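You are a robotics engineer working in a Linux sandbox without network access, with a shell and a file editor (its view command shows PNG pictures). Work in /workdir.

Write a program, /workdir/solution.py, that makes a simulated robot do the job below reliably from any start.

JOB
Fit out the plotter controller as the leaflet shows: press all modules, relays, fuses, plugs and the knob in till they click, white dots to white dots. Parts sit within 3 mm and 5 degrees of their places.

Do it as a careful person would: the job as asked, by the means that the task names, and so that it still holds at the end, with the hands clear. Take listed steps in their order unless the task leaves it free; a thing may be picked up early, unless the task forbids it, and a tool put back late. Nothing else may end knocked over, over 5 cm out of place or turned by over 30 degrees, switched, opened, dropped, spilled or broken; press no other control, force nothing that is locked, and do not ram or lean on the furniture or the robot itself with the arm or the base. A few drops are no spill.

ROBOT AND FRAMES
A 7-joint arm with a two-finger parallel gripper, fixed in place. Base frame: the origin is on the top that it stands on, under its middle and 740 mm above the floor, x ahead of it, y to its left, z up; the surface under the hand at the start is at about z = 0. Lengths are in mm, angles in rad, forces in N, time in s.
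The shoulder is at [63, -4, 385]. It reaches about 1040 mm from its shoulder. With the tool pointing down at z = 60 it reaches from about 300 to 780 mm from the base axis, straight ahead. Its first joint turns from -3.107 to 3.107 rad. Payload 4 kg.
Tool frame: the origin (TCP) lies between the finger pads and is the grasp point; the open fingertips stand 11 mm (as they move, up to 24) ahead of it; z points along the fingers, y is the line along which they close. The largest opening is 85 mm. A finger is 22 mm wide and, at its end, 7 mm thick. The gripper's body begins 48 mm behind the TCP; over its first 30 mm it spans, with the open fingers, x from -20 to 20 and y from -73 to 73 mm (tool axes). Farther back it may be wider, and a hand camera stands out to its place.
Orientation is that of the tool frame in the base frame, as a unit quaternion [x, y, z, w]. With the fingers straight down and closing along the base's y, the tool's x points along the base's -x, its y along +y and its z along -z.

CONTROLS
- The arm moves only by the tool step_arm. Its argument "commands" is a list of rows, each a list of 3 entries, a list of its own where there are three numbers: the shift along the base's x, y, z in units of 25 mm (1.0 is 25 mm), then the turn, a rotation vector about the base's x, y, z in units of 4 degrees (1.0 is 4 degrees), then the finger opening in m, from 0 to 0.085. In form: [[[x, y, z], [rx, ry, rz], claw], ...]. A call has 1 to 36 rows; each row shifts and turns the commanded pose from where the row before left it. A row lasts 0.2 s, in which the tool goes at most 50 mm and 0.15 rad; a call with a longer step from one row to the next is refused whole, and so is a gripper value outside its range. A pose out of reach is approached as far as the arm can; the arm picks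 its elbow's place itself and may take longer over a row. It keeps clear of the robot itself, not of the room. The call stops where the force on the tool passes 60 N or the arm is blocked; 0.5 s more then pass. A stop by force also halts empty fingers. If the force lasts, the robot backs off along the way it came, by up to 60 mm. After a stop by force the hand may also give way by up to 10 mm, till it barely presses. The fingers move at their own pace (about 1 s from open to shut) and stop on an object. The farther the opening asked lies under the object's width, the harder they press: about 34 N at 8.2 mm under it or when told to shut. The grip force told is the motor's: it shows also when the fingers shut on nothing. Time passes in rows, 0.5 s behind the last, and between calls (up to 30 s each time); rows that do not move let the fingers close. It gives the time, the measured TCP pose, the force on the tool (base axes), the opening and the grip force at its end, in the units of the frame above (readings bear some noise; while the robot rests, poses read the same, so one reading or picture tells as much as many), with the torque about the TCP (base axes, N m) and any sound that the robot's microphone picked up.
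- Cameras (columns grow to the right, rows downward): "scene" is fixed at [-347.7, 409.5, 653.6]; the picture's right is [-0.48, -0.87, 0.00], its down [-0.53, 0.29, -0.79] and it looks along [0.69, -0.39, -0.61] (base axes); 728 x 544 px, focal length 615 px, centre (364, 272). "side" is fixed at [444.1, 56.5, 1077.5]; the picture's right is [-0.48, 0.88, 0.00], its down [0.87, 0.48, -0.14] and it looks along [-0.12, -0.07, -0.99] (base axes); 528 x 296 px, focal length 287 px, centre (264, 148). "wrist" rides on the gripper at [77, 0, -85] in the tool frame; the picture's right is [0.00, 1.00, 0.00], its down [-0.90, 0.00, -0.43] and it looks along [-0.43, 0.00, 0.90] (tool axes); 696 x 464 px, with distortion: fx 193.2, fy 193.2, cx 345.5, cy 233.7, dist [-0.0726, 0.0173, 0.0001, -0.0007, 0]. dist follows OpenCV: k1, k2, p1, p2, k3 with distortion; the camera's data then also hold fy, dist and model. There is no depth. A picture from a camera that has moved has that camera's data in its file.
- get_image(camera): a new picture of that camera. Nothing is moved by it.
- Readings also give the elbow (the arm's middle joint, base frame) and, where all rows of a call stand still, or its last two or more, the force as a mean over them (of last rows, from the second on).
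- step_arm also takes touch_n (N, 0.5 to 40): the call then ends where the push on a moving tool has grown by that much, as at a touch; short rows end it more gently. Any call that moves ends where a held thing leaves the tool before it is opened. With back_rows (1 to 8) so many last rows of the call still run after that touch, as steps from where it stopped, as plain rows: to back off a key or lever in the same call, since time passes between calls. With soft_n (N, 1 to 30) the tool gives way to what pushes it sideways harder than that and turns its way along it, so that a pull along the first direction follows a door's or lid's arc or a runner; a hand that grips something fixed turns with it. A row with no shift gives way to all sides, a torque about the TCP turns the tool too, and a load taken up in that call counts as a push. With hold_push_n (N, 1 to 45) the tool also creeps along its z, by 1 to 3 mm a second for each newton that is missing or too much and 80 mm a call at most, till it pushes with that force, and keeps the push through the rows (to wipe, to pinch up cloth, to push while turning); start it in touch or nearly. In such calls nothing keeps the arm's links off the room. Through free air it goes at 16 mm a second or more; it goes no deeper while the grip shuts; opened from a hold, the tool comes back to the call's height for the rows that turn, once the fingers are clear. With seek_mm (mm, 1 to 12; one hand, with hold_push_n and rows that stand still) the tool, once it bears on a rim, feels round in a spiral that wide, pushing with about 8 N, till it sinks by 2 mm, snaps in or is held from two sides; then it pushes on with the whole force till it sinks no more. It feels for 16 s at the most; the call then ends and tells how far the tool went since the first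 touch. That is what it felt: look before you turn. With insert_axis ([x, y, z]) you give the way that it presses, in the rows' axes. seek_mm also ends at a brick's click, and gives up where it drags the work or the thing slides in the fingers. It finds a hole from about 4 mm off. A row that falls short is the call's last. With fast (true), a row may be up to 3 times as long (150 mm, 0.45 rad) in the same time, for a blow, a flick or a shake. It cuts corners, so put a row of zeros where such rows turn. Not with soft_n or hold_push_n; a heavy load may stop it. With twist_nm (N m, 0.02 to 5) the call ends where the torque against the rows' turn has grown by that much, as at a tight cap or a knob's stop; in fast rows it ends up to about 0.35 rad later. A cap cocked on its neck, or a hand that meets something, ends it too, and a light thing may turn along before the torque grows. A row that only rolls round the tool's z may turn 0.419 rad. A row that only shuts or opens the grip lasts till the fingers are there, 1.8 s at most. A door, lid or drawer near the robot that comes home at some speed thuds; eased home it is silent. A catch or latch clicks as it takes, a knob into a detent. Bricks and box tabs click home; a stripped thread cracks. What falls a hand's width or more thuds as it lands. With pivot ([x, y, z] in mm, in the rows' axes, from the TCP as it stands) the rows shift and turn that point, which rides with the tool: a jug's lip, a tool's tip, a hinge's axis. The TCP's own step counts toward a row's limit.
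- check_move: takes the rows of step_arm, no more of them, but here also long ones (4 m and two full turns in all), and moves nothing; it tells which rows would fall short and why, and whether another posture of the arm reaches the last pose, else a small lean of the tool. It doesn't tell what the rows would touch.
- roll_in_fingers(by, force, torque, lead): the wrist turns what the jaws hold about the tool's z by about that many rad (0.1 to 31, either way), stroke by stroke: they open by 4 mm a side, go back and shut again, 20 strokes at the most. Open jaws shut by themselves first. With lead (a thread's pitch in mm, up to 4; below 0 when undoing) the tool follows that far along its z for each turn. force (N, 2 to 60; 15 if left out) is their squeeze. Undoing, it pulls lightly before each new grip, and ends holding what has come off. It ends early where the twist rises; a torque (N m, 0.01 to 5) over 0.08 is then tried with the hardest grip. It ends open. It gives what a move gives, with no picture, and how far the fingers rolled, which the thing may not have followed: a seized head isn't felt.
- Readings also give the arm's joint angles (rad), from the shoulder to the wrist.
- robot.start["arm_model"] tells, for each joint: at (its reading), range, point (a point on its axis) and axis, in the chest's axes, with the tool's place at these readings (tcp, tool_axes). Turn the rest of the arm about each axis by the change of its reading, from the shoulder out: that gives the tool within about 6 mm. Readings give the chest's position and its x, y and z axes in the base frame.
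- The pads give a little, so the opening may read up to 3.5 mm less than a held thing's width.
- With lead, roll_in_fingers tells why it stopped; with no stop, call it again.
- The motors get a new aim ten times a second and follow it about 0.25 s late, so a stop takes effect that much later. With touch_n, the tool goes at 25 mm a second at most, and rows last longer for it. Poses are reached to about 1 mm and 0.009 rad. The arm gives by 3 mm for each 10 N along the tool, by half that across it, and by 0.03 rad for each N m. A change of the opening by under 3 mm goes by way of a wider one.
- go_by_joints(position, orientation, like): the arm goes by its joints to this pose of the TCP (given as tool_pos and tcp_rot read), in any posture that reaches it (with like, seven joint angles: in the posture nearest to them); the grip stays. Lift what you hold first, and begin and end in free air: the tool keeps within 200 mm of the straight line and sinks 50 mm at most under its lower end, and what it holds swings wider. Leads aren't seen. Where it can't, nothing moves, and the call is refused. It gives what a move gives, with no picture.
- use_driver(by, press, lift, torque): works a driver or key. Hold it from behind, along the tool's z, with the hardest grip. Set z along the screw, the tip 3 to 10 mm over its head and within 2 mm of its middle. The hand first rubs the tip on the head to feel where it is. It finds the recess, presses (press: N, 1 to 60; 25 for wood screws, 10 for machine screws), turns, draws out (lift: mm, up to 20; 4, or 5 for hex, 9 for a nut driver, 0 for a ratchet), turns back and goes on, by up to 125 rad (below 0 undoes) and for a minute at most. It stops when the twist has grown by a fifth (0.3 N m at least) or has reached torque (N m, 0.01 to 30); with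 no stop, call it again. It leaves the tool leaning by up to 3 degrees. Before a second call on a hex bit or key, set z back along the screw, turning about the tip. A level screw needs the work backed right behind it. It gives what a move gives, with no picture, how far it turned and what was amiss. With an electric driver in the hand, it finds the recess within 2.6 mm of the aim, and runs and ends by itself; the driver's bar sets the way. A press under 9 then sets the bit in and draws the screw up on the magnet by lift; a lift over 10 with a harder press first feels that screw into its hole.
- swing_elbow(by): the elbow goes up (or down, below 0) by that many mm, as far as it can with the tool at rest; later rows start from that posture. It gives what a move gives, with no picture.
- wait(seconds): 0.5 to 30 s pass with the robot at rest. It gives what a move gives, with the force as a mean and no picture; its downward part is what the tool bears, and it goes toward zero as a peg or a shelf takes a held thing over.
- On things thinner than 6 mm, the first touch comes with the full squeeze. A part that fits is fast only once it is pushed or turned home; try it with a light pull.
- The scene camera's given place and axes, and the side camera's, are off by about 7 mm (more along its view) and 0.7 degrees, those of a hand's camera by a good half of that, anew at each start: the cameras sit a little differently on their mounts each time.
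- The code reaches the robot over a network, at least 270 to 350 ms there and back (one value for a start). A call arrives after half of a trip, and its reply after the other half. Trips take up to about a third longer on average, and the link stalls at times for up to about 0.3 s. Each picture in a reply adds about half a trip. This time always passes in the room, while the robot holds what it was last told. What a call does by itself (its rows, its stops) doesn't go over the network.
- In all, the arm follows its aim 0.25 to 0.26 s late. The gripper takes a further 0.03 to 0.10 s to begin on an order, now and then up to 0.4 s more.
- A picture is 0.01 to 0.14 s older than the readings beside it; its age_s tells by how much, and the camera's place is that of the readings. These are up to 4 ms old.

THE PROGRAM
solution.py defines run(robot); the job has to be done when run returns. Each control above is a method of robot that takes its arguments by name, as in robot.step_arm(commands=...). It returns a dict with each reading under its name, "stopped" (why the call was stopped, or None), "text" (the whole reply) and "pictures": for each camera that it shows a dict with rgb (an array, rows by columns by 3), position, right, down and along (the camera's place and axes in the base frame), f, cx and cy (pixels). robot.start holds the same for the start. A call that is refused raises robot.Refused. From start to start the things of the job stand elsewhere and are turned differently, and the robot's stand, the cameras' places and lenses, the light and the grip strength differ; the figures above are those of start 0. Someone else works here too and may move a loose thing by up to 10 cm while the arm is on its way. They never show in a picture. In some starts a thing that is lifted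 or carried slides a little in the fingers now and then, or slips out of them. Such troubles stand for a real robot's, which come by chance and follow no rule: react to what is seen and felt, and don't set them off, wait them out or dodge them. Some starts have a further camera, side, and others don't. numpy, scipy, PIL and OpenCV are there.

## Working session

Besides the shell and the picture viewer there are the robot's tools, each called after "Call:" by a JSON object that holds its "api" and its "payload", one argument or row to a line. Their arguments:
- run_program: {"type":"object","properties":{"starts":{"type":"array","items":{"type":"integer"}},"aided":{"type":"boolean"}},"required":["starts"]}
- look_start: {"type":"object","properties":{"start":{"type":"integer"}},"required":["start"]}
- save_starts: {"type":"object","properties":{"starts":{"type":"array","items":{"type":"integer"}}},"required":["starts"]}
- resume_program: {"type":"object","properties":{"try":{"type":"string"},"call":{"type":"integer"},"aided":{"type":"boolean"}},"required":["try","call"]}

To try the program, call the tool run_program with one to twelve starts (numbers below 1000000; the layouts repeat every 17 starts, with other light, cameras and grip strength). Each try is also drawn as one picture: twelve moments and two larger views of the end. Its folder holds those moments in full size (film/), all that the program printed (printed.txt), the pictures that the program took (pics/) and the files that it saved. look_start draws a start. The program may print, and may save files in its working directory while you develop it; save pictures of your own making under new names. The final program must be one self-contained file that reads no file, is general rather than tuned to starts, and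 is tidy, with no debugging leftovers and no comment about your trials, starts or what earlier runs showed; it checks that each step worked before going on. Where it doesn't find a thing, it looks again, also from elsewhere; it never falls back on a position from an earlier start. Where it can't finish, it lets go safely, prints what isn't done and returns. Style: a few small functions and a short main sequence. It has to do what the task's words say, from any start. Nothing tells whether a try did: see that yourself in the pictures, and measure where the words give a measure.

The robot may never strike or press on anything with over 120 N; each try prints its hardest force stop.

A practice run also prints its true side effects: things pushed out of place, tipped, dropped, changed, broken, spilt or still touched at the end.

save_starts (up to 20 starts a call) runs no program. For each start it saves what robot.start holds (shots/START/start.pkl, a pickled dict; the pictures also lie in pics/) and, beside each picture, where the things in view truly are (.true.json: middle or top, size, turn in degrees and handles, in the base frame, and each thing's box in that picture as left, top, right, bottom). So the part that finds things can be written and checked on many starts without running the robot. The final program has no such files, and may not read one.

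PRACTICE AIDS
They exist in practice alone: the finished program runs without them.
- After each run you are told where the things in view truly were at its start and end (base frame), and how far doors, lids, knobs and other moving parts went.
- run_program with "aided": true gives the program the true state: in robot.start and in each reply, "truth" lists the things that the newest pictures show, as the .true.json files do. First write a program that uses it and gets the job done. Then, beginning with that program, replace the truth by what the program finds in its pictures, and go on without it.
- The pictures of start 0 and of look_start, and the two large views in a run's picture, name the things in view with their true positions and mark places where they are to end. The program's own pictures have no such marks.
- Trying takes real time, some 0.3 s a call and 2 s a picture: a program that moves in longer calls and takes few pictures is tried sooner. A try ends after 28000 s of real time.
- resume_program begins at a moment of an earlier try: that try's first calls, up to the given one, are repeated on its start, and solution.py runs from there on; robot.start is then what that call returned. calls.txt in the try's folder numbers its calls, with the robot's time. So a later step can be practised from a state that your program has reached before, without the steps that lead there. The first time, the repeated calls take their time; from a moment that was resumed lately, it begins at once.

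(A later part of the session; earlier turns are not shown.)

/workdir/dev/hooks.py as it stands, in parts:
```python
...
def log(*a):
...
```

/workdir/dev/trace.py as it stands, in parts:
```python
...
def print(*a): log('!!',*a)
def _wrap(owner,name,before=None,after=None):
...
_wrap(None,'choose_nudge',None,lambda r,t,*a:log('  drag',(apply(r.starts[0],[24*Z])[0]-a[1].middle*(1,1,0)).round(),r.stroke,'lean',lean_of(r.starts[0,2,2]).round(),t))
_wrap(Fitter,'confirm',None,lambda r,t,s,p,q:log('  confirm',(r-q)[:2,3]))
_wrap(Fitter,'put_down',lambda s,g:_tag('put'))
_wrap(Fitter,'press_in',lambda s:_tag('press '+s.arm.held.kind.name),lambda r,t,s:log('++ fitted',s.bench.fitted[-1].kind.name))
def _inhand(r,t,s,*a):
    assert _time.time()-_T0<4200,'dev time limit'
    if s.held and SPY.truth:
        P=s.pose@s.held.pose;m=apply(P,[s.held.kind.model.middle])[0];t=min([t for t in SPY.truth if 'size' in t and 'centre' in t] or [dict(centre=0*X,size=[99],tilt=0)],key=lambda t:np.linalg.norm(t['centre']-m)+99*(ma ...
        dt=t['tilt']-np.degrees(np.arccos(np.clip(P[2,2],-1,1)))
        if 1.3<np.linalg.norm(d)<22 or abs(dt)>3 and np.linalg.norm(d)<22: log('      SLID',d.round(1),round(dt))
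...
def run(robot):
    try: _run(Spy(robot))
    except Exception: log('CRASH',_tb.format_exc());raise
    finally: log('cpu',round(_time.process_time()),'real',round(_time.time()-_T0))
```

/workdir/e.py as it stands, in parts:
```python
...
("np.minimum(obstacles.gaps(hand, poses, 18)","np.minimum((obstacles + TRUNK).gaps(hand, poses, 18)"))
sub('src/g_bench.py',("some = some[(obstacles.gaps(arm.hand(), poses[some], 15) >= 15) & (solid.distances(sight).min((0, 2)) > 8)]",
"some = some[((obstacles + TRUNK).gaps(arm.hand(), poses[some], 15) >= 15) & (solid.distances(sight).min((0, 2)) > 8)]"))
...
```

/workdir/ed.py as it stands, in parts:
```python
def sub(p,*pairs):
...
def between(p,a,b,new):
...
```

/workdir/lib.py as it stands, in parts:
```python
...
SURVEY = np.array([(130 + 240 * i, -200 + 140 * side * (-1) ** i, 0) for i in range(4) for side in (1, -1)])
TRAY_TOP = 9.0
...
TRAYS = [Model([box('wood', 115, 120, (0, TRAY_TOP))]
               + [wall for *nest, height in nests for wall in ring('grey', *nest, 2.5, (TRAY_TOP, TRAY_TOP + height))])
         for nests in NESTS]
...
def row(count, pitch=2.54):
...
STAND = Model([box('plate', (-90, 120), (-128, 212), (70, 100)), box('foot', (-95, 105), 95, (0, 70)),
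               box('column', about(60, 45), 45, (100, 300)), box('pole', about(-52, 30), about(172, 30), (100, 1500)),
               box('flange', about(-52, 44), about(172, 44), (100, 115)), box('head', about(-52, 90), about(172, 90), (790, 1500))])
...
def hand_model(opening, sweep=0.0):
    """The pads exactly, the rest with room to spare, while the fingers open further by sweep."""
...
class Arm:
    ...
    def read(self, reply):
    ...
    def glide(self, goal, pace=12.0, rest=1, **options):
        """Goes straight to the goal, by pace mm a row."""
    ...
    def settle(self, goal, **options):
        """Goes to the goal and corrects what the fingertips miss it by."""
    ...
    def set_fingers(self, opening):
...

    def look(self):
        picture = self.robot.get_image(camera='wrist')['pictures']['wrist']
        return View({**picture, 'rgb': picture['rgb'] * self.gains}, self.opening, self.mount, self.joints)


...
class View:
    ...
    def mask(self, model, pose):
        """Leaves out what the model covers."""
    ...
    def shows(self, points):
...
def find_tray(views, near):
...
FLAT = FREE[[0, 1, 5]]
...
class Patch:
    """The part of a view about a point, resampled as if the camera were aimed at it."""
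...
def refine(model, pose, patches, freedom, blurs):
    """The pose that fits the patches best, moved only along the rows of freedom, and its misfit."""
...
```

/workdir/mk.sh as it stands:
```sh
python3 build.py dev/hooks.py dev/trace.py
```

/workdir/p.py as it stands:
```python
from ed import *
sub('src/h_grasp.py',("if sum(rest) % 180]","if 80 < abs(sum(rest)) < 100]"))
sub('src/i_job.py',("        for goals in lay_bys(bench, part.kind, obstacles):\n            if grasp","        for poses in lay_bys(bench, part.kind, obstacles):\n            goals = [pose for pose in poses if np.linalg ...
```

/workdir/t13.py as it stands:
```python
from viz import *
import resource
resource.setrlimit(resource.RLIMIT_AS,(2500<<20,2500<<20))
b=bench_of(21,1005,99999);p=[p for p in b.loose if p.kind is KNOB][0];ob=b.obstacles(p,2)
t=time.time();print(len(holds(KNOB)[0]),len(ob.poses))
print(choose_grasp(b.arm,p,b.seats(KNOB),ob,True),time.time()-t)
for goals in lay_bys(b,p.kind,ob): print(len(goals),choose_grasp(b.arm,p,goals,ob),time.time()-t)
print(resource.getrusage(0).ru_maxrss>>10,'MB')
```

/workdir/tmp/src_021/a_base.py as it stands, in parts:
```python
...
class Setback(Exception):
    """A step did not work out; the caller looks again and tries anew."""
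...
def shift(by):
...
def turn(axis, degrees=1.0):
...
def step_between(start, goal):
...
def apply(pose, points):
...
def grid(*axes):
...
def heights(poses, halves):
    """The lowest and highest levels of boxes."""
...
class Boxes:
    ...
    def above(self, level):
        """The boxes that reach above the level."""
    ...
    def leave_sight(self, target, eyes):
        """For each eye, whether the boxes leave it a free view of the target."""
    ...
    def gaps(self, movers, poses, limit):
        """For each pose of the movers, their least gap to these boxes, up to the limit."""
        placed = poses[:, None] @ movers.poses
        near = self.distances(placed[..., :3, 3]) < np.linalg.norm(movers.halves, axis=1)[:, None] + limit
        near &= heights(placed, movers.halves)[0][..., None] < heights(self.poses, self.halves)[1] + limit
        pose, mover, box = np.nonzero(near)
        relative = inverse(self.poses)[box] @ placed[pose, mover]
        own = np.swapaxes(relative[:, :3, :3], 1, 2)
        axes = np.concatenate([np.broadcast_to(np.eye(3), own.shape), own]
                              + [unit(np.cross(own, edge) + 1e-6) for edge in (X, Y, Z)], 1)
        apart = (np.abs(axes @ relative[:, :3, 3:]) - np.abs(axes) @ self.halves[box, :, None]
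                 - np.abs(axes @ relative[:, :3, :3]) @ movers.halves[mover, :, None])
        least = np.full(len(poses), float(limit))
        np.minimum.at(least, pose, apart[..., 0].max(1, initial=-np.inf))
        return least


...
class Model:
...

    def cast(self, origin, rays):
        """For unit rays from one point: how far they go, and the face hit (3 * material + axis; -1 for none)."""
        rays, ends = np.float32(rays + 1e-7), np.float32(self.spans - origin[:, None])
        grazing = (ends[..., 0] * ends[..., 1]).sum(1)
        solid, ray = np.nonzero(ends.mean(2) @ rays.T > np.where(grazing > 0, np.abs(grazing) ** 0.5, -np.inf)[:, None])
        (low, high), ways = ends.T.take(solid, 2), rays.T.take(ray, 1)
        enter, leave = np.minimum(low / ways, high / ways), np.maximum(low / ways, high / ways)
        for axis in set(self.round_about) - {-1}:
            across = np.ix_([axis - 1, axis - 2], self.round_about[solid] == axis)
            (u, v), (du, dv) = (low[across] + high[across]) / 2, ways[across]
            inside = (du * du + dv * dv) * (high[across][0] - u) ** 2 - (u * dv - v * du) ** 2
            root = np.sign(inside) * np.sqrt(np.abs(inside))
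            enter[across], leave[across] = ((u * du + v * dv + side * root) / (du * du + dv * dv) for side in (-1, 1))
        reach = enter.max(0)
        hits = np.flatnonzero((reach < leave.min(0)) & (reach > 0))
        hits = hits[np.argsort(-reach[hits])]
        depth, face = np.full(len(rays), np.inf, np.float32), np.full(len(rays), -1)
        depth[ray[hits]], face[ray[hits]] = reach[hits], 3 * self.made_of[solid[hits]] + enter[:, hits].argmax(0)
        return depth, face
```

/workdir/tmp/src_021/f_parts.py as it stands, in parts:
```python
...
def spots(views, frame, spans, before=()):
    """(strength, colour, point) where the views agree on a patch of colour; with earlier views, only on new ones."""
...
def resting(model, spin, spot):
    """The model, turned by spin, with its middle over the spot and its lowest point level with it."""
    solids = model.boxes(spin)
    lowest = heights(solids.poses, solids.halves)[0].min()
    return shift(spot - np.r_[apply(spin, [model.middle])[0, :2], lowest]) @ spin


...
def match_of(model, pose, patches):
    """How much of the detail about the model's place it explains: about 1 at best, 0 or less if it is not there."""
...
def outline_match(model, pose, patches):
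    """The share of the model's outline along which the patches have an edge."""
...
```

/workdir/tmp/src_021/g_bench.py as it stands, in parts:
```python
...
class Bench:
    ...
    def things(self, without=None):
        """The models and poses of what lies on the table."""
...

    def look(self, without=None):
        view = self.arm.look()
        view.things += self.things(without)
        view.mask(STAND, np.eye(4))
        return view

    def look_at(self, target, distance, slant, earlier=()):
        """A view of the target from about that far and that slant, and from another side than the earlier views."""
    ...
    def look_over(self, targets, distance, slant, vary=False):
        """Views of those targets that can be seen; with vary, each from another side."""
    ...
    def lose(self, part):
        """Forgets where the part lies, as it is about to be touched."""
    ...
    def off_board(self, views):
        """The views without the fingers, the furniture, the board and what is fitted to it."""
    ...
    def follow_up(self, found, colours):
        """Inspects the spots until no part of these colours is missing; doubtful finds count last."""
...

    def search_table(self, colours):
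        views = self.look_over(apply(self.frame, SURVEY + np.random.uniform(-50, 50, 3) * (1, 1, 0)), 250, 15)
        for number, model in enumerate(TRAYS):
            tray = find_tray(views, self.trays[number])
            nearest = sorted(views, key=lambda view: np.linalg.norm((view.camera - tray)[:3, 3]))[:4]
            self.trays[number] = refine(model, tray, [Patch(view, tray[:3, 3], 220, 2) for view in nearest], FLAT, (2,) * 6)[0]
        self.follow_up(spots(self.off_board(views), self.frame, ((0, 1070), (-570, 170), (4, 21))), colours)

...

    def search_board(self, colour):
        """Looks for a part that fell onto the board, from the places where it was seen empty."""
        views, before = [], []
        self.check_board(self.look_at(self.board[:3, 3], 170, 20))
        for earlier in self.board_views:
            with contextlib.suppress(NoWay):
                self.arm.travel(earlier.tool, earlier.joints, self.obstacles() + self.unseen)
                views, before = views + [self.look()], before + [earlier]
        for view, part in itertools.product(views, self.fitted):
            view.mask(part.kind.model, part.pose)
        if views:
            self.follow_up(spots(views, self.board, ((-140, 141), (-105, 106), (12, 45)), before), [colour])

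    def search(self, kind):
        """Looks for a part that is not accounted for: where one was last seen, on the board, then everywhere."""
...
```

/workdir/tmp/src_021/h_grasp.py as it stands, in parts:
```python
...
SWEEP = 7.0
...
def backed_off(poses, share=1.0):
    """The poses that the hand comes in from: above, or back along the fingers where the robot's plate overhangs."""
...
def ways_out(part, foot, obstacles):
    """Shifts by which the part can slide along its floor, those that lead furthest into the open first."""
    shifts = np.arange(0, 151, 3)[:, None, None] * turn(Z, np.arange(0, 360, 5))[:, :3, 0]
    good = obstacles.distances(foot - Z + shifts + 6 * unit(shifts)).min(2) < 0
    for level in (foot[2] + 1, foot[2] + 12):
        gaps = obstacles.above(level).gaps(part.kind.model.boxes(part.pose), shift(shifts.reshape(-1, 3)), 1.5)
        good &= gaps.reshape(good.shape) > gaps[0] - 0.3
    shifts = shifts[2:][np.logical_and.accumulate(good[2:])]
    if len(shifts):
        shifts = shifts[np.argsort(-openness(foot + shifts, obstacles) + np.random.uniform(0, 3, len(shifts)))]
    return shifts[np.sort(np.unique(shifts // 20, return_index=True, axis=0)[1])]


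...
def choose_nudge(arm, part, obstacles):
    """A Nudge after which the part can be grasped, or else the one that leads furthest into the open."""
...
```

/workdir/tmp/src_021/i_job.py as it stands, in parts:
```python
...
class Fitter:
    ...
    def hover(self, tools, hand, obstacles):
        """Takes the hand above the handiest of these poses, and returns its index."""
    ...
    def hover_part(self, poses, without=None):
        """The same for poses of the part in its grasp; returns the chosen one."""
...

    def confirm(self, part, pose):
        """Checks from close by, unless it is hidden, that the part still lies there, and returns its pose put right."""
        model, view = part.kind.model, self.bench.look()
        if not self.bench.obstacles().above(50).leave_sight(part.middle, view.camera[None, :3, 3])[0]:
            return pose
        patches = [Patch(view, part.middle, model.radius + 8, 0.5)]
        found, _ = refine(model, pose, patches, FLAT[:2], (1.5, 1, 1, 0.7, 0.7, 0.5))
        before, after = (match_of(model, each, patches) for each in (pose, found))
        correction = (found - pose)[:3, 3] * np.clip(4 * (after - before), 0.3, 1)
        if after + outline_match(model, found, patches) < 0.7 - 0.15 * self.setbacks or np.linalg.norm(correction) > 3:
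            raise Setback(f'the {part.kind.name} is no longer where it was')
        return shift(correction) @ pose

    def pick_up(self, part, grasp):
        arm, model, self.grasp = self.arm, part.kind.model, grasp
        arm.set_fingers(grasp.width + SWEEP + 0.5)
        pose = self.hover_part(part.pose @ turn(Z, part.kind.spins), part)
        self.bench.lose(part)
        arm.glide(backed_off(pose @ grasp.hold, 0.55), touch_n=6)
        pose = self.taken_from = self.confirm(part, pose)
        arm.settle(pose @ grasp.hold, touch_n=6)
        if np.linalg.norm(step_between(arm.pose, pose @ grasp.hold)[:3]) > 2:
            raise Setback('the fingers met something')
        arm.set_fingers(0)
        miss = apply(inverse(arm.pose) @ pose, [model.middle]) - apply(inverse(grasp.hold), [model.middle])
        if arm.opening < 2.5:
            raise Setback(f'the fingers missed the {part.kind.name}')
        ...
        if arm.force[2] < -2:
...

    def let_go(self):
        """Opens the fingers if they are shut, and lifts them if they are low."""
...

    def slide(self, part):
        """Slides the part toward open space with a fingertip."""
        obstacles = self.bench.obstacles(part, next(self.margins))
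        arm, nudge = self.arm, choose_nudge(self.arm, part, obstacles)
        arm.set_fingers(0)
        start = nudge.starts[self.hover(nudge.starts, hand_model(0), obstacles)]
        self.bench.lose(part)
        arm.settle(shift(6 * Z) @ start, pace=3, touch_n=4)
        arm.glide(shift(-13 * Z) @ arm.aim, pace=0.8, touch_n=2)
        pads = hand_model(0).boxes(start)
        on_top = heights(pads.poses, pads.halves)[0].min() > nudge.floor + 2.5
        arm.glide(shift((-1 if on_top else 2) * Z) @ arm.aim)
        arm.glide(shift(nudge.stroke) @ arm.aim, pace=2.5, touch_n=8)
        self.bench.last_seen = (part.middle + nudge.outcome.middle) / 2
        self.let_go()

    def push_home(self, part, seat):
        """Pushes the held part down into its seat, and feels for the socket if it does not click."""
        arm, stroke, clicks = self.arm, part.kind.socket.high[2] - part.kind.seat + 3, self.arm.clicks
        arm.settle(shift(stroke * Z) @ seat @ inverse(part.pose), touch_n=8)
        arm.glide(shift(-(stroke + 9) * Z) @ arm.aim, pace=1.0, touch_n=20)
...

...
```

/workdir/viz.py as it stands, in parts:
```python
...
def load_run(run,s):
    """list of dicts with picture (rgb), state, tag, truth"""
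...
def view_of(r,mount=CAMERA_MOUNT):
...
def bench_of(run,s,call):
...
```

```bash
cd /workdir && python3 - <<'E'
from ed import *
sub('src/a_base.py',('''        placed = poses[:, None] @ movers.poses
''','''        if len(poses) > 400:
            return np.concatenate([self.gaps(movers, half, limit) for half in np.array_split(poses, 2)])
        placed = poses[:, None] @ movers.poses
'''))
sub('src/g_bench.py',('''    def look(self, without=None):
        view = self.arm.look()
        view.things += self.things(without)
''','''    def look(self):
        view = self.arm.look()
        view.things += self.things()
'''))
between('src/g_bench.py','    def search_table(','    def search_board(','''    def track_trays(self, views):
        """Brings the poses of the trays that these views show up to date."""
        for number, (model, tray) in enumerate(zip(TRAYS, self.trays)):
            near = sorted((view for view in views if view.shows(apply(tray, grid(row(5, 50), row(5, 50), [0]))).mean() > 0.6),
                          key=lambda view: np.linalg.norm((view.camera - tray)[:3, 3]))[:4]
            if len(near) > 1 and np.linalg.norm((near[0].camera - tray)[:3, 3]) < 400:
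                tray = find_tray(views, tray)
                self.trays[number] = refine(model, tray, [Patch(view, tray[:3, 3], 220, 2) for view in near], FLAT, (2,) * 6)[0]

    def search_table(self, colours):
        views = self.look_over(apply(self.frame, SURVEY + np.random.uniform(-50, 50, 3) * (1, 1, 0)), 250, 15)
        self.track_trays(views)
        self.follow_up(spots(self.off_board(views), self.frame, ((0, 1070), (-570, 170), (4, 21))), colours)

    def search_near(self, colour, point):
        frame = shift(point * (1, 1, 0))
        views = self.look_over(apply(frame, [60 * X, 60 * Y, -40 * (X + Y)]), 220, 15)
        self.track_trays(views)
        self.follow_up(spots(self.off_board(views), frame, ((-170, 171), (-170, 171), (4, 21))), [colour])

''')
between('src/i_job.py','    def confirm(','        arm.settle(pose @ grasp.hold','''    def confirm(self, part, pose, view):
        """Checks in a close view, unless it is hidden, that the part still lies there, and returns its pose put right."""
        if not self.bench.obstacles().above(50).leave_sight(part.middle, view.camera[None, :3, 3])[0]:
            return pose
        model, view.things = part.kind.model, [thing for thing in view.things if thing[1] is not part.pose]
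        patches = [Patch(view, part.middle, model.radius + 8, 0.5)]
        found, _ = refine(model, pose, patches, FLAT[:2], (1.5, 1, 1, 0.7, 0.7, 0.5))
        before, after = (match_of(model, each, patches) for each in (pose, found))
        correction = (found - pose)[:3, 3] * np.clip(4 * (after - before), 0.3, 1)
        if after + outline_match(model, found, patches) < 0.7 - 0.15 * self.setbacks or np.linalg.norm(correction) > 3:
            self.bench.lose(part)
            raise Setback(f'the {part.kind.name} is no longer where it was')
        return shift(correction) @ pose

    def pick_up(self, part, grasp):
        arm, model, self.grasp = self.arm, part.kind.model, grasp
        arm.set_fingers(grasp.width + SWEEP + 0.5)
        pose = self.hover_part(part.pose @ turn(Z, part.kind.spins), part)
        arm.glide(backed_off(pose @ grasp.hold, 0.55), touch_n=6)
        pose = self.taken_from = self.confirm(part, pose, self.bench.look())
        self.bench.lose(part)
''')
between('src/i_job.py','    def slide(','    def push_home(','''    def slide(self, part):
        """Slides the part toward open space with a fingertip."""
        arm, bench, hand = self.arm, self.bench, hand_model(0)
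        self.confirm(part, part.pose, bench.look_at(part.middle, 100, 30))
        obstacles = bench.obstacles(part, next(self.margins))
        nudge = choose_nudge(arm, part, obstacles)
        arm.set_fingers(0)
        start = nudge.starts[self.hover(nudge.starts, hand, obstacles)]
        bench.lose(part)
        arm.settle(shift(6 * Z) @ start, pace=3, touch_n=4)
        arm.glide(shift(-13 * Z) @ arm.aim, pace=0.8, touch_n=2)
        on_top = hand.lowest(start) > nudge.floor + 2.5
        if on_top and hand.lowest(arm.pose) < nudge.floor + 1.2:
            raise Setback(f'the fingertip missed the {part.kind.name}')
        arm.glide(shift((-1 if on_top else 2) * Z) @ arm.aim)
        arm.glide(shift(nudge.stroke) @ arm.aim, pace=2.5, touch_n=8)
        bench.last_seen = (part.middle + nudge.outcome.middle) / 2
        self.let_go()

''')
sub('src/a_base.py',('''    def cast(self, origin, rays):
''','''    def lowest(self, pose):
        boxes = self.boxes(pose)
        return heights(boxes.poses, boxes.halves)[0].min()

    def cast(self, origin, rays):
'''))
sub('src/f_parts.py',('''    solids = model.boxes(spin)
    lowest = heights(solids.poses, solids.halves)[0].min()
    return shift(spot - np.r_[apply(spin, [model.middle])[0, :2], lowest]) @ spin
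''','''    return shift(spot - np.r_[apply(spin, [model.middle])[0, :2], model.lowest(spin)]) @ spin
'''))
sub('src/h_grasp.py',('''    shifts = np.arange(0, 151, 3)[:, None, None]''','''    longest = 39 if foot[2] == TRAY_TOP else 150  # A tray comes along if the part catches on one of its nests.
    shifts = np.arange(0, longest + 1, 3)[:, None, None]'''))
sub('dev/trace.py',("lambda r,t,s,p,q:log('  confirm'","lambda r,t,s,p,q,v:log('  confirm'"),
 ("'real',round(_time.time()-_T0))","'real',round(_time.time()-_T0),'MB',__import__('resource').getrusage(0).ru_maxrss>>10)"),
 ("def _inhand(","_wrap(Bench,'track_trays',lambda s,v:setattr(SPY,'trays',list(s.trays)),lambda r,t,s,v:log('  trays',*[step_between(a,b)[[0,1,5]] for a,b in zip(SPY.trays,s.trays)],t))\ndef _inhand("))
E
python3 build.py; export OMP_NUM_THREADS=1 OPENBLAS_NUM_THREADS=1; timeout 400 python3 t13.py 2>&1 | tail -22
python3 - <<'E'
import glob,re
for f in sorted(glob.glob('/workdir/runs/0[12][0189]_*/log.txt')):
    L=open(f).read().split('\n')
    for i,l in enumerate(L):
        if l.startswith('  drag ['):
            for j in range(i,min(i+25,len(L))):
                if re.search(r'd \[ *0\. +0\. +-13\.\]',L[j]):
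                    z=lambda s:float(re.search(r'-> \[\S+ \S+ (\S+)\]',s)[1])
                    print(f[14:27],l.strip()[:70],'sank',round(z(L[j-1])-6-z(L[j]),1),re.search(r'F \[.*?\]',L[j+2])[0],'stopped' in L[j+2]);break
E
```

```text
84600 348
None 31.63488221168518
24 Grasp(hold=array([[-0.5 ,  0.  , -0.87, 25.09],
       [ 0.  ,  1.  ,  0.  ,  0.  ],
       [ 0.87,  0.  , -0.5 , 22.43],
       [ 0.  ,  0.  ,  0.  ,  1.  ]]), width=np.float64(18.2)) 92.43122744560242
16 Grasp(hold=array([[-0.  ,  1.  , -0.  ,  0.  ],
       [-0.  , -0.  , -1.  , 26.17],
       [-1.  ,  0.  ,  0.  ,  7.95],
       [ 0.  ,  0.  ,  0.  ,  1.  ]]), width=np.float64(18.2)) 92.69901132583618
24 Grasp(hold=array([[-0.  ,  1.  , -0.  ,  0.  ],
       [-0.  , -0.  , -1.  , 26.17],
       [-1.  ,  0.  ,  0.  ,  7.95],
       [ 0.  ,  0.  ,  0.  ,  1.  ]]), width=np.float64(18.2)) 92.98024129867554
24 None 96.73262763023376
544 MB
018_start13/l drag [ 4. 13. 31.] [-94.43 -54.52   0.  ] lean 51.0 1.6 sank 4.8 F [-0.1, -0.1, -0.2] False
018_start13/l drag [28.  1. 15.] [-62.65  22.8    0.  ] lean 51.0 1.0 sank -4.1 F [0.0, 0.4, -0.1] False
018_start30/l drag [ 11. -14.  27.] [-21.84  46.83   0.  ] lean 61.0 1.0 sank 3.3 F [1.1, -1.2, 4.7] False
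018_start30/l drag [17. 30. 18.] [-58.89 -84.1    0.  ] lean 56.0 0.8 sank 3.7 F [0.0, 0.0, 0.3] False
018_start30/l drag [ -2. -16.  19.] [ 0.   27.67  0.  ] lean 61.0 1.6 sank 6.1 F [0.5, 0.0, 1.8] True
018_start30/l drag [ 2. 14. 31.] [-87.71 -87.71   0.  ] lean 51.0 2.7 sank 3.4 F [0.1, -0.2, -1.1] False
018_start30/l drag [18. 30. 15.] [-74.72 -74.72   0.  ] lean 51.0 0.7 sank 5.3 F [-0.2, 0.3, -0.5] True
018_start47/l drag [ 4. 13. 31.] [-94.43 -54.52   0.  ] lean 51.0 1.7 sank 3.6 F [-0.2, 0.0, -0.3] False
018_start47/l drag [30. 16. 20.] [-59.83 -21.78   0.  ] lean 56.0 0.7 sank 3.4 F [1.8, 0.8, 3.6] False
019_start12/l drag [  5. -16.  21.] [-13.65 156.07   0.  ] lean 51.0 6.7 sank 3.6 F [0.2, 0.4, 1.3] False
019_start12/l drag [-1. -3.  5.] [ 25.15 142.64   0.  ] lean 0.0 1.7 sank 0.7 F [0.2, 0.1, 0.2] False
019_start14/l drag [10.  1.  7.] [-27.74   2.43   0.  ] lean 10.0 1.1 sank 1.7 F [1.1, -1.1, 3.4] False
019_start16/l drag [34.  5.  6.] [-113.87    0.      0.  ] lean 22.0 0.8 sank 1.9 F [-0.1, 0.3, 0.2] False
019_start19/l drag [ 2.  2. 14.] [-43.02 -43.02   0.  ] lean 0.0 2.6 sank 0.0 F [1.0, 1.5, 5.6] False
019_start19/l drag [-3. -1. 11.] [64.56 17.3   0.  ] lean 0.0 1.7 sank 1.4 F [0.3, 0.5, 0.3] False
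019_start19/l drag [-18.   6.  10.] [64.87 11.44  0.  ] lean 31.0 1.3 sank 3.3 F [-0.4, 0.1, -0.4] True
019_start19/l drag [-23.  -2.   5.] [62.63  5.48  0.  ] lean 0.0 1.8 sank 5.7 F [1.7, 0.7, 2.3] True
019_start20/l drag [ 5. 15. 19.] [ -37.23 -102.28    0.  ] lean 22.0 1.3 sank 1.4 F [-0.4, 0.2, 3.4] False
019_start22/l drag [-3.  9. 11.] [106.66 106.66   0.  ] lean 28.0 1.2 sank 2.0 F [0.1, -1.2, 5.0] False
019_start34/l drag [ 7. -9. 16.] [-19.45  53.44   0.  ] lean 14.0 1.3 sank 0.5 F [-0.1, -0.9, 0.1] False
019_start38/l drag [ 3. -0.  5.] [-129.35   11.32    0.  ] lean 0.0 1.8 sank 0.9 F [0.3, -0.7, 3.8] False
020_start12/l drag [  7. -17.  21.] [-13.65 156.07   0.  ] lean 51.0 17.6 sank 3.9 F [-0.8, 0.2, -0.9] True
020_start12/l drag [-7. -4. 23.] [-38.46 143.55   0.  ] lean 61.0 6.8 sank 3.3 F [-0.2, 0.5, -0.5] False
020_start12/l drag [ -4. -13.  25.] [-39.09 145.9    0.  ] lean 61.0 7.4 sank 2.3 F [-0.7, 0.8, -0.4] False
020_start12/l drag [-7. -4. 23.] [-38.46 143.55   0.  ] lean 61.0 4.6 sank 3.7 F [0.6, -0.2, 0.5] False
020_start12/l drag [ -4. -13.  23.] [-39.09 145.9    0.  ] lean 61.0 2.8 sank 0.9 F [0.2, 0.5, -1.0] False
020_start12/l drag [ -4. -13.  23.] [-39.09 145.9    0.  ] lean 61.0 3.6 sank 0.6 F [0.3, 0.1, -0.3] False
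020_start12/l drag [ -5. -13.  23.] [-13.16 150.47   0.  ] lean 61.0 2.9 sank 1.0 F [0.5, -0.6, -0.4] False
020_start12/l drag [ -4. -13.  23.] [-51.66 141.93   0.  ] lean 61.0 2.6 sank 1.4 F [0.1, -0.8, 1.3] False
020_start12/l drag [ -5. -13.  23.] [-13.16 150.47   0.  ] lean 61.0 3.1 sank 1.5 F [-0.5, 0.4, 0.0] False
020_start12/l drag [-1. -3.  5.] [ 26.19 148.55   0.  ] lean 0.0 1.4 sank 0.4 F [0.4, 0.4, 1.3] False
020_start12/l drag [-10. -21.   1.] [ 65.87 141.26   0.  ] lean 0.0 1.6 sank 1.6 F [-0.2, 0.5, -1.2] True
020_start13/l drag [ 4. 13. 31.] [-94.43 -54.52   0.  ] lean 51.0 5.7 sank 4.8 F [-0.7, 0.0, -0.8] False
020_start13/l drag [ 5. 13. 30.] [-77.07 -35.94   0.  ] lean 41.0 5.8 sank 4.1 F [0.3, -0.4, 0.0] False
020_start13/l drag [ 7. 11. 27.] [-51.84  -4.54   0.  ] lean 51.0 4.6 sank 2.4 F [1.1, -0.1, 0.4] False
020_start13/l drag [30. 15. 10.] [-36.11  -6.37   0.  ] lean 41.0 1.8 sank -4.8 F [1.6, 0.2, 3.4] False
020_start13/l drag [10. 33.  6.] [  -0.   -156.67    0.  ] lean 22.0 2.4 sank 3.5 F [-0.6, 0.1, 0.6] False
020_start22/l drag [-3.  9. 11.] [106.66 106.66   0.  ] lean 28.0 1.3 sank 1.6 F [0.4, -0.3, 3.7] False
020_start43/l drag [ 1. -3.  5.] [-43.38 119.19   0.  ] lean 0.0 1.6 sank 0.7 F [0.5, -0.3, 3.6] False
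020_start43/l drag [-0.  3. 14.] [  10.01 -114.41    0.  ] lean 0.0 1.6 sank 0.7 F [0.1, 0.5, 3.6] False
020_start46/l drag [  7. -17.  21.] [-13.65 156.07   0.  ] lean 51.0 15.4 sank 2.8 F [-0.2, -0.6, 0.6] False
020_start46/l drag [-1. -3.  5.] [ 24.63 139.69   0.  ] lean 0.0 1.7 sank 0.5 F [-0.9, -1.5, 3.2] False
020_start49/l drag [-1. 14. 19.] [ -83.08 -118.65    0.  ] lean 22.0 1.4 sank 1.5 F [-1.3, -0.2, -0.3] False
020_start64/l drag [ 4. 13. 31.] [-94.43 -54.52   0.  ] lean 51.0 4.9 sank 3.2 F [0.0, -0.2, 0.0] False
020_start64/l drag [ 8.  4. 26.] [-74.36 -34.67   0.  ] lean 40.0 5.3 sank 2.4 F [0.2, -0.1, 0.3] False
020_start64/l drag [ 8.  5. 26.] [-73.65 -42.52   0.  ] lean 40.0 7.2 sank 3.0 F [0.0, -0.2, -0.8] False
020_start64/l drag [ 8.  5. 26.] [-73.65 -42.52   0.  ] lean 40.0 5.7 sank 2.8 F [0.7, 0.2, 0.5] False
020_start64/l drag [29. -8. 19.] [-62.65  22.8    0.  ] lean 50.0 2.7 sank 7.0 F [0.2, -0.2, 0.0] False
020_start9/lo drag [  7. -10.   7.] [-127.68   89.4     0.  ] lean 14.0 1.8 sank 1.8 F [1.8, -0.8, 3.9] False
020_start9/lo drag [-4. 23. 10.] [  18.21 -103.28    0.  ] lean 0.0 1.6 sank 4.2 F [-1.0, 1.4, 3.6] True
021_start1000 drag [10.  0.  7.] [-24.     6.43   0.  ] lean 10.0 1.0 sank 1.5 F [0.9, 0.1, -0.2] False
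021_start1005 drag [-1. -4. 16.] [-47.26 -47.26   0.  ] lean 10.0 2.4 sank 6.0 F [1.5, 1.6, 3.4] False
021_start1005 drag [ 4. 23. 10.] [ -18.73 -106.23    0.  ] lean 0.0 1.7 sank 1.6 F [-1.8, 1.2, 0.0] False
021_start1005 drag [-3. -1. 11.] [64.56 17.3   0.  ] lean 0.0 1.9 sank 6.1 F [-0.9, 1.1, 2.7] False
021_start1006 drag [ 5. 15. 19.] [ -37.23 -102.28    0.  ] lean 22.0 1.3 sank 1.7 F [0.1, -0.1, 2.6] False
021_start1007 drag [ 25. -15.   3.] [-138.73   24.46    0.  ] lean 10.0 1.5 sank 1.2 F [0.2, 0.1, 1.1] False
021_start1008 drag [-3.  9. 11.] [104.54 104.54   0.  ] lean 28.0 1.0 sank 1.9 F [-0.5, -0.6, -0.3] False
021_start1008 drag [-23.  -7.   7.] [110.22 110.22   0.  ] lean 28.0 1.3 sank 2.3 F [0.2, 0.4, -0.1] False
021_start1008 drag [-14.  -2.  10.] [ 96.96 115.55   0.  ] lean 22.0 1.4 sank 1.4 F [1.0, 1.1, 5.3] True
021_start1012 drag [  7. -10.   7.] [-125.22   87.68    0.  ] lean 14.0 1.6 sank 1.9 F [0.1, -0.3, 1.4] True
021_start1012 drag [-1.  3. 14.] [ 16.3  -92.42   0.  ] lean 0.0 1.8 sank 0.7 F [-1.3, 1.1, 3.9] False
021_start1016 drag [ 9.  9. 33.] [-94.43 -54.52   0.  ] lean 48.0 3.9 sank 3.1 F [-0.8, -0.5, -0.2] False
021_start1016 drag [31.  2. 15.] [-75.67   0.     0.  ] lean 50.0 1.9 sank -5.5 F [0.3, -0.6, 1.4] False
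021_start1016 drag [ 7. 36.  7.] [  -0.   -105.67    0.  ] lean 28.0 1.7 sank 2.2 F [0.5, 0.9, -0.4] False
021_start1016 drag [12. 32.  5.] [  -0.   -156.67    0.  ] lean 14.0 2.1 sank 2.3 F [2.0, 0.8, -0.3] False
```

```bash
cd /workdir && cat > t14.py <<'E'
from viz import *
for d in sorted(glob.glob('runs/0%s_*'%sys.argv[1])):
    run,s=int(d[5:8]),int(d.split('start')[1]);R=load_run(run,s)
    for tag,g in itertools.groupby(R,key=lambda r:r['tag']):
        if not tag.startswith(('near','survey')): continue
        g=list(g);b=bench_of(run,s,g[0]['call']+(400 if tag=='survey' and g[0]['call']<100 else 0));old=list(b.trays);b0=bench_of(run,s,g[0]['call']);b.trays=b0.trays;b.loose=b0.loose
        vs=[view_of(r,b.arm.mount) for r in g]
        for v in vs: v.rgb*=b.arm.gains;v.things+=b.things();v.mask(STAND,np.eye(4))
        pre=list(b.trays);t=time.time();b.track_trays(vs)
        print(run,s,g[0]['call'],tag[:6],*['-' if c is p else step_between(a,c)[[0,1,5]].round(1) for a,c,p in zip(old,b.trays,pre)],round(time.time()-t,1),flush=True)
E
export OMP_NUM_THREADS=1 OPENBLAS_NUM_THREADS=1; (timeout 560 python3 t14.py 21 > tmp/l1.txt 2>&1 & timeout 560 python3 t14.py 20 > tmp/l2.txt 2>&1; wait); cat tmp/l1.txt tmp/l2.txt
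```

```text
21 1000 24 survey [ 0.2  0.2 -0. ] [-0.3  0.1  0. ] 6.5
21 1000 440 near [ - - 0.0
21 1000 479 near [ - - 0.0
21 1000 590 near [ - - 0.0
21 1002 24 survey [-0. -0.  0.] [-0.1 -0.   0. ] 6.3
21 1005 24 survey [ 0.3  0.9 -0.2] [ 0.1 -0.2  0. ] 6.0
21 1005 355 near [ - [-23.8 -27.7  -5.1] 1.5
21 1005 377 near [ - [-23.9 -28.   -5.1] 1.4
21 1005 401 near [ - [-22.2 -28.9  -5.3] 1.4
21 1005 427 near [ - [-22.7 -29.   -5. ] 1.6
21 1005 449 near [ - [-22.5 -28.8  -5. ] 1.6
21 1005 470 near [ - [-22.5 -28.9  -5. ] 1.5
21 1005 491 near [ - [-22.7 -29.   -5. ] 1.5
21 1005 511 near [ - [-23.  -29.   -4.9] 1.5
21 1005 547 near [ - [-22.9 -29.4  -5.1] 1.5
21 1005 686 near [ - [-22.5 -28.9  -4.9] 1.5
21 1005 730 near [ - - 0.0
21 1006 25 survey [ 0.1 -0.1 -0. ] [-0.3  0.2  0.1] 6.8
21 1006 225 near [ - [0.5 1.2 0.3] 1.5
21 1006 319 near [ [1.9 0.5 0. ] - 1.5
21 1006 498 near [ - [ 0.7 -0.4  0.6] 1.5
21 1007 23 survey [ 0.2 -0.  -0.1] [0.  0.1 0. ] 6.8
21 1007 253 near [ - - 0.0
21 1007 510 near [ - [ 0.   1.  -0.5] 1.6
21 1007 568 near [ - [-0.5  1.3 -0.5] 1.6
21 1007 587 survey [-0.1 -0.6 -0.2] [-0.6  1.4 -0.5] 7.1
21 1008 25 survey [-0.1 -0.1  0. ] [-0.2  0.2  0. ] 6.6
21 1008 431 near [ - - 0.0
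21 1008 454 near [ - - 0.0
21 1008 476 near [ - - 0.0
21 1008 729 near [ - - 0.0
21 1011 24 survey [ 0.3 -0.2  0.1] [0.1 0.2 0. ] 6.7
21 1011 302 near [ - [ 0.1 -0.6 -0.1] 1.6
21 1011 324 survey [ 0.3 -0.2  0.1] [ 0.   0.2 -0. ] 6.7
21 1011 536 near [ [-0.4  0.1 -0.2] [0.2 1.1 0.5] 3.1
21 1011 557 survey [0.5 1.1 0.5] [0.  0.2 0.1] 7.1
21 1012 24 survey [ 0.4 -0.6  0.1] [-0.5  0.4 -0.2] 6.9
21 1012 200 survey [ 0.9 -0.2 -0.1] [-0.1 -0.4 -0. ] 6.7
21 1012 236 near [ - - 0.0
21 1012 266 survey - [-0.6  0.4 -0.1] 3.5
21 1012 504 near [ [ 1.  -0.6  0. ] - 1.5
21 1012 570 near [ - [-0. -0. -0.] 1.7
21 1013 23 survey [-0.2  0.  -0.1] [ 0.2  0.3 -0.1] 6.7
21 1013 505 near [ [ 0.2 -0.3  0.2] - 1.6
21 1013 555 near [ - - 0.0
21 1014 25 survey - [-0.5 -0.1 -0.1] 3.9
21 1014 288 near [ - [ 0.5 -1.3 -0. ] 1.6
21 1014 403 near [ [ 1.2  0.2 -0.3] - 1.8
21 1015 23 survey [ 0.1 -0.2 -0.2] [-0.3 -0.2 -0. ] 7.3
21 1015 320 near [ - [-0.3  0.1  0.2] 1.7
21 1015 340 survey [-0.9 -0.1  0.4] [-0.2  0.4  0.2] 7.0
21 1015 396 near [ - - 0.0
21 1015 416 survey [-0.4 -0.   0.3] [-0.8 -0.1  0.1] 7.4
21 1015 466 near [ [0.5 0.3 0.3] - 1.8
21 1015 487 survey [-1.  -0.1  0.2] [ 0.4 -0.1 -0. ] 7.6
21 1015 546 near [ [-0.   0.8  0.4] - 1.6
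21 1015 590 near [ - - 0.0
21 1015 698 near [ - - 0.0
21 1015 794 near [ - - 0.0
21 1015 883 near [ - [-0.3  0.1  0.2] 1.7
21 1016 24 survey [-0.1 -0.2 -0.1] [-0.3 -0.1  0. ] 7.4
21 1016 339 near [ - - 0.0
21 1016 380 near [ - - 0.0
21 1016 403 near [ - - 0.0
21 1016 428 near [ - - 0.0
21 1016 505 near [ - - 0.0
21 1016 526 survey [-2.6 -0.6 -0.6] [-0.3 -0.5 -0.1] 7.0
20 12 26 survey [-0.3 -0.  -0. ] [-0.1  0.  -0. ] 6.5
20 12 349 near [ [ 0.8 -0.7 -0.8] - 1.4
20 12 375 near [ - - 0.0
20 12 406 near [ - - 0.0
20 12 443 near [ - - 0.0
20 12 478 near [ - - 0.0
20 12 510 near [ [ 1.  -0.6  0.4] - 1.3
20 12 547 near [ - - 0.0
20 12 577 near [ [ 0.8 -0.3  0.3] - 1.4
20 12 607 near [ - - 0.0
20 12 639 survey [ 0.3 -0.7 -0.1] [ 0.1 -0.6 -0.3] 6.1
20 12 673 near [ - - 0.0
20 12 711 survey - [-0.4  1.   0.3] 3.1
20 12 739 near [ [-0.  -2.7  0.3] - 1.2
20 12 778 survey - [ 0.   0.3 -0.1] 3.3
20 12 814 near [ [ 1.1 -1.2  0.2] - 1.4
20 12 851 survey [ 1.3 -1.1 -0.3] [ 0.1 -0.3  0.3] 6.5
20 12 887 near [ [-0.8 -2.8  0.3] - 1.4
20 12 918 survey [-1.3  0.  -0.1] [-0.1  0.1 -0.1] 6.6
20 12 965 near [ [ 0.5 -3.4  0.4] - 1.4
20 12 1003 survey [0.4 0.1 0.1] [-0.1  0.9 -0.1] 6.4
20 12 1082 near [ - [-1.3 -1.2  0.2] 1.4
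20 12 1106 near [ - - 0.0
20 12 1220 near [ - - 0.0
20 12 1243 survey - [-0.3  0.8  0. ] 3.5
20 12 1284 near [ - [-0.5 -0.1  0.3] 1.5
20 13 24 survey [ 0.2  0.1 -0.1] [-0.1 -0.1  0.1] 6.7
20 13 299 near [ [0.5 0.7 0.2] - 1.5
20 13 373 near [ - - 0.0
20 13 419 near [ - - 0.0
20 13 449 survey [ 0.1  0.  -0.1] [ 0.4  0.1 -0.1] 6.7
20 13 478 near [ [-0.6  0.2  0.1] - 1.4
20 13 502 near [ - - 0.0
20 13 528 near [ - - 0.0
20 13 567 near [ - - 0.0
20 13 613 near [ - - 0.0
20 13 662 near [ [-2.5  1.3 -1.2] - 1.4
20 13 813 near [ - - 0.0
20 22 25 survey - [-0.2  0.4 -0.1] 3.6
20 22 423 near [ - - 0.0
20 22 532 near [ - [-0.6  0.1 -0.2] 1.6
20 22 563 survey [ 0.3 -1.3  0.1] [-0.8  0.  -0.2] 6.8
20 22 676 near [ - - 0.0
20 27 26 survey [-1.   0.9 -0.2] [-1.8  0.8  0.2] 6.9
20 27 296 near [ - - 0.0
20 27 317 survey [ 0.7  0.  -0.1] [ 1.1 -0.3 -0.3] 7.1
20 27 407 near [ - - 0.0
20 28 25 survey [-0.1  0.1 -0. ] [0.1 0.1 0.1] 6.9
20 28 383 near [ [-0.7  0.1 -0. ] - 1.5
20 28 439 near [ [-0.9  0.2  0.1] - 1.8
20 28 991 near [ [-0.2  0.3 -0.1] - 1.6
20 28 1100 near [ - - 0.0
20 35 24 survey - [-0.1  0.1 -0. ] 3.8
20 35 203 near [ - - 0.0
20 35 357 near [ - - 0.0
20 41 26 survey [-0.8 -0.9  0.1] [ 0.2 -0.1  0. ] 6.9
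20 41 201 survey [-0.7  0.9 -0. ] [-0.2 -0.2  0. ] 7.3
20 43 25 survey [0. 0. 0.] [-0.1  0.6  0.1] 7.3
20 43 373 near [ - - 0.0
20 43 438 near [ - [ 0.5 -0.5  0.3] 1.7
20 43 500 near [ - [-0.   1.1 -0.1] 1.6
20 46 24 survey [-0.   0.1 -0.1] [-0.3 -0.  -0. ] 7.0
20 46 389 near [ - - 0.0
20 46 527 near [ - [-0.7 -0.3  0.1] 1.6
20 46 675 near [ - [0.1 0.3 0.1] 1.7
20 49 25 survey [-0.1 -0.   0.1] [-0.1  0.2 -0.1] 7.6
20 49 225 near [ [-1.   0.  -0.2] - 1.5
20 49 497 near [ - [ 0.6  0.2 -0.1] 1.6
20 64 24 survey [ 0.   0.1 -0.1] [-0.3 -0.2  0.2] 7.2
20 64 328 near [ - - 0.0
20 64 374 near [ - - 0.0
20 64 401 near [ - - 0.0
20 64 430 near [ - - 0.0
20 64 455 near [ - - 0.0
20 9 24 survey - [-0.2  0.9 -0.2] 3.7
20 9 387 near [ - - 0.0
20 9 463 near [ [ 0.5  0.1 -0. ] - 1.5
20 9 507 near [ [ 0.5  0.1 -0.1] [ 0.3 -0.1 -0.1] 3.3
20 9 568 near [ - [  2.3 -11.6  -1.8] 1.7
20 9 701 near [ - [  2.1 -11.5  -1.9] 1.6
```

```bash
cd /workdir && python3 - <<'E'
from ed import *
between('src/g_bench.py','    def track_trays(','    def search_table(','''    def track_trays(self, views, near=None):
        """Brings the trays' poses up to date; given a point, only those of the trays close to it."""
        for number, (model, tray) in enumerate(zip(TRAYS, self.trays)):
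            if near is None or np.linalg.norm(tray[:3, 3] - near) < 200:
                tray = find_tray(views, tray)
                nearest = sorted(views, key=lambda view: np.linalg.norm((view.camera - tray)[:3, 3]))[:4]
                self.trays[number] = refine(model, tray, [Patch(view, tray[:3, 3], 220, 2) for view in nearest], FLAT, (2,) * 6)[0]

''')
sub('src/g_bench.py',('''220, 15)
        self.track_trays(views)
''','''220, 15)
        self.track_trays(views, frame[:3, 3])
'''))
sub('dev/trace.py',("lambda s,v:setattr","lambda s,*v:setattr"),("lambda r,t,s,v:log('  trays'","lambda r,t,s,*v:log('  trays'"))
sub('t14.py',("b.track_trays(vs)","b.track_trays(vs,np.array(tag[6:-1].split(),float)*(1,1,0))"),("('near','survey')","('near',)"))
E
python3 build.py; export OMP_NUM_THREADS=1 OPENBLAS_NUM_THREADS=1; (timeout 560 python3 t14.py '[12][019]' > tmp/l1.txt 2>&1 & timeout 560 python3 mc3.py layouts 'range(0,17)' > tmp/l2.txt 2>&1; wait); grep -v -- "- - " tmp/l1.txt | awk '{printf "%s | ", $0} NR%3==0 {print ""}'; echo; cat tmp/l2.txt
```

```text
19 12 416 near [ [ 1.2 -6.3  1.3] - 1.7 | 19 12 492 near [ - [-1.1 -1.7  0.3] 1.7 | 19 12 608 near [ [ 0.2 -2.5  0.1] - 1.7 | 
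19 12 1123 near [ - [-0.5 -0.9  0.2] 1.7 | 19 16 517 near [ [0.  0.7 0.1] - 1.6 | 19 16 604 near [ [ 0.5 -0.3  0.1] - 1.6 | 
19 19 423 near [ - [-0.1  1.1  0.1] 1.7 | 19 19 491 near [ - [ 0.4  0.5 -0.4] 1.7 | 19 19 522 near [ - [ 0.5  0.  -0.2] 1.6 | 
19 19 545 near [ - [ 0.7 -0.1 -0.4] 1.8 | 19 20 201 near [ - [-3.3  0.7 -1.6] 1.7 | 19 20 512 near [ - [ 0.6 -1.   0.4] 1.7 | 
19 22 683 near [ [-0.  -0.9  0. ] - 1.7 | 19 22 713 near [ [-0.4 -1.  -0.2] - 1.7 | 19 22 732 near [ [-0.2 -1.4 -0.1] - 1.8 | 
19 22 753 near [ [ 0.1 -1.5 -0.2] - 1.8 | 19 22 774 near [ [-0.5 -1.  -0.2] - 1.8 | 19 22 796 near [ [-0.2 -1.4 -0.2] - 1.7 | 
19 28 407 near [ [0.5 1.5 0.1] - 1.7 | 19 28 977 near [ - [ 0.2 -0.   0.1] 1.8 | 19 34 517 near [ - [ 0.4 -0.2  0.2] 1.7 | 
19 34 548 near [ - [ 0.8 -0.5  0.5] 1.7 | 19 38 517 near [ - [-0.8 -0.   0.2] 1.6 | 19 8 372 near [ - [-0.5 -0.9 -0.2] 1.7 | 
19 8 441 near [ [ 1.  -0.8  0.2] - 1.7 | 19 8 513 near [ [-0.8 -1.1 -0.1] - 1.6 | 20 12 349 near [ [ 0.9 -2.   0.2] - 1.6 | 
20 12 375 near [ [ 0.8 -0.7  0.4] - 1.6 | 20 12 406 near [ [ 0.7 -2.1  0.8] - 1.5 | 20 12 443 near [ [ 0.1 -1.6  0.6] - 1.6 | 
20 12 478 near [ [-0.  -1.5  0.7] - 1.6 | 20 12 510 near [ [ 0.8 -0.7  0.4] - 1.5 | 20 12 673 near [ [-0.1  0.2 -0.1] - 1.6 | 
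20 12 739 near [ [ 0.  -2.4  0.3] - 1.5 | 20 12 887 near [ [-0.8 -2.4  0.4] - 1.5 | 20 12 965 near [ [ 0.3 -3.1  0.5] - 1.5 | 
20 12 1082 near [ - [-1.4 -1.3  0.3] 1.5 | 20 12 1220 near [ [ 0.3 -0.4 -0.1] - 1.5 | 20 13 373 near [ [-1.6 -0.1 -0.3] - 1.5 | 
20 13 419 near [ [-1.2 -0.  -0.1] - 1.5 | 20 13 478 near [ [-0.6 -0.   0.1] - 1.5 | 20 13 502 near [ [-1.2  0.9 -0.5] - 1.6 | 
20 13 528 near [ [-2.1 -0.1 -0.2] - 1.6 | 20 13 567 near [ [-2.9  0.6 -0.3] - 1.5 | 20 27 407 near [ - [-0.9  0.7  0.2] 1.5 | 
20 28 383 near [ [-0.5  0.4 -0.1] - 1.5 | 20 28 439 near [ [-0.9  0.2  0.1] - 1.5 | 20 28 991 near [ [-0.1  0.5 -0.2] - 1.4 | 
20 35 357 near [ [ 0.5  0.7 -0.1] - 1.5 | 20 43 500 near [ - [-0.   1.1 -0.1] 1.5 | 20 46 389 near [ [-0.2  0.4 -0.1] - 1.5 | 
20 46 527 near [ - [-0.9 -0.2  0.2] 1.4 | 20 49 225 near [ [-0.4 -0.1 -0.1] - 1.5 | 20 49 497 near [ - [ 0.6  0.3 -0. ] 1.5 | 
20 64 328 near [ [-1.5 -0.2 -0.2] - 1.5 | 20 64 374 near [ [-0.8  0.2 -0. ] - 1.5 | 20 64 401 near [ [-0.7 -0.1  0.1] - 1.5 | 
20 64 430 near [ [-0.7 -0.1  0.1] - 1.8 | 20 64 455 near [ [-0.7 -0.8 -0. ] - 1.8 | 20 9 568 near [ - [  2.3 -11.6  -1.8] 1.5 | 
20 9 701 near [ - [  2.1 -11.5  -1.9] 1.6 | 21 1000 479 near [ [-2.1  1.   0.9] - 1.5 | 21 1005 355 near [ - [-23.8 -27.7  -5.1] 1.5 | 
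21 1005 377 near [ - [-23.9 -28.   -5.1] 1.7 | 21 1005 401 near [ - [-22.2 -28.9  -5.3] 1.7 | 21 1005 427 near [ - [-22.7 -29.   -5. ] 1.7 | 
21 1005 449 near [ - [-22.5 -28.8  -5. ] 1.7 | 21 1005 470 near [ - [-22.5 -28.9  -5. ] 1.8 | 21 1005 491 near [ - [-22.7 -29.   -5. ] 1.7 | 
21 1005 511 near [ - [-23.  -29.   -4.9] 1.5 | 21 1005 547 near [ - [-22.9 -29.4  -5.1] 1.5 | 21 1005 686 near [ - [-22.5 -28.9  -4.9] 1.6 | 
21 1005 730 near [ [-1.5  1.4  0.2] - 1.6 | 21 1006 319 near [ [1.9 0.5 0. ] - 1.5 | 21 1006 498 near [ - [ 0.9 -0.5  0.7] 1.6 | 
21 1007 510 near [ - [ 0.   1.  -0.5] 1.5 | 21 1011 302 near [ - [ 0.1 -0.6 -0.1] 1.5 | 21 1012 570 near [ - [-0. -0. -0.] 1.6 | 
21 1013 505 near [ [ 0.2 -0.3  0.2] - 1.6 | 21 1014 288 near [ - [ 0.6 -1.2  0. ] 1.6 | 21 1014 403 near [ [ 1.2  0.2 -0.3] - 1.7 | 
21 1015 396 near [ [0.5 1.3 0.3] - 1.6 | 21 1015 466 near [ [0.5 0.3 0.3] - 1.6 | 21 1015 546 near [ [-0.1  0.9  0.5] - 1.8 | 
21 1016 339 near [ [-2.2 -0.3  0.3] - 1.7 | 21 1016 380 near [ [-0.5  0.1  0.2] - 1.7 | 21 1016 403 near [ [-1.9 -0.1 -0. ] - 1.8 | 
21 1016 428 near [ [-2.8  0.5 -0.4] - 1.6 | 
ok  2 red fuse [381. 264.   7.] [-0.   0.9 -0.4] nudge 0:w19[0 1 0]
ok  2 yellow fuse [355.  76.  11.] [-0.  1.  0.] nudge 0:w19[0 1 0]
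ok  3 red fuse [ 114. -170.   11.] [-0.  1.  0.] nudge 0:w19[0 1 0]
ok  4 red fuse [ 129. -397.    2.] [-0.  1.  0.] nudge 0:w19[0 1 0]
ok  4 motor plug [  81. -408.    6.] [0. 1. 0.] 1:w20[0 1 0] 0:w20[0 0 1]
ok  5 motor plug [ 267. -150.    6.] [0. 1. 0.] 1:w20[0 1 0] 0:w20[0 0 1]
ok  5 yellow fuse [186. -94.   2.] [0. 1. 0.] nudge 0:w19[0 1 0]
ok  8 driver [ 14. 476.   7.] [-1.  -0.  -0.1] 1:w13[-1  0  0] 0:w13[0 0 1]
ok  9 driver [399. 637.   7.] [-1.   0.  -0.1] 1:w20[-1  0  0] 0:w13[0 0 1]
ok  9 yellow fuse [184. 285.   2.] [0. 1. 0.] nudge 0:w19[0 1 0]
ok  9 red fuse [358. 154.  11.] [-0.  1.  0.] nudge 0:w19[0 1 0]
ok  11 driver [476. 355.  11.] [-0.  0. -1.] 1:w20[1 0 0] 0:w13[0 0 1]
ok  12 red fuse [ 321. -236.    2.] [0. 1. 0.] nudge 0:w19[0 1 0]
ok  12 driver [ 851. -234.    7.] [-1.   0.  -0.1] 1:w22[-1  0  0] 0:w13[0 0 1]
ok  13 driver [546. 758.  11.] [ 0. -0.  1.] nudge 0:w12[0 0 1]
ok  14 red fuse [532. 115.   2.] [-0.  1. -0.] nudge 0:w19[0 1 0]
ok  16 yellow fuse [ 491. -306.    2.] [-0.  1.  0.] nudge 0:w19[0 1 0]
```

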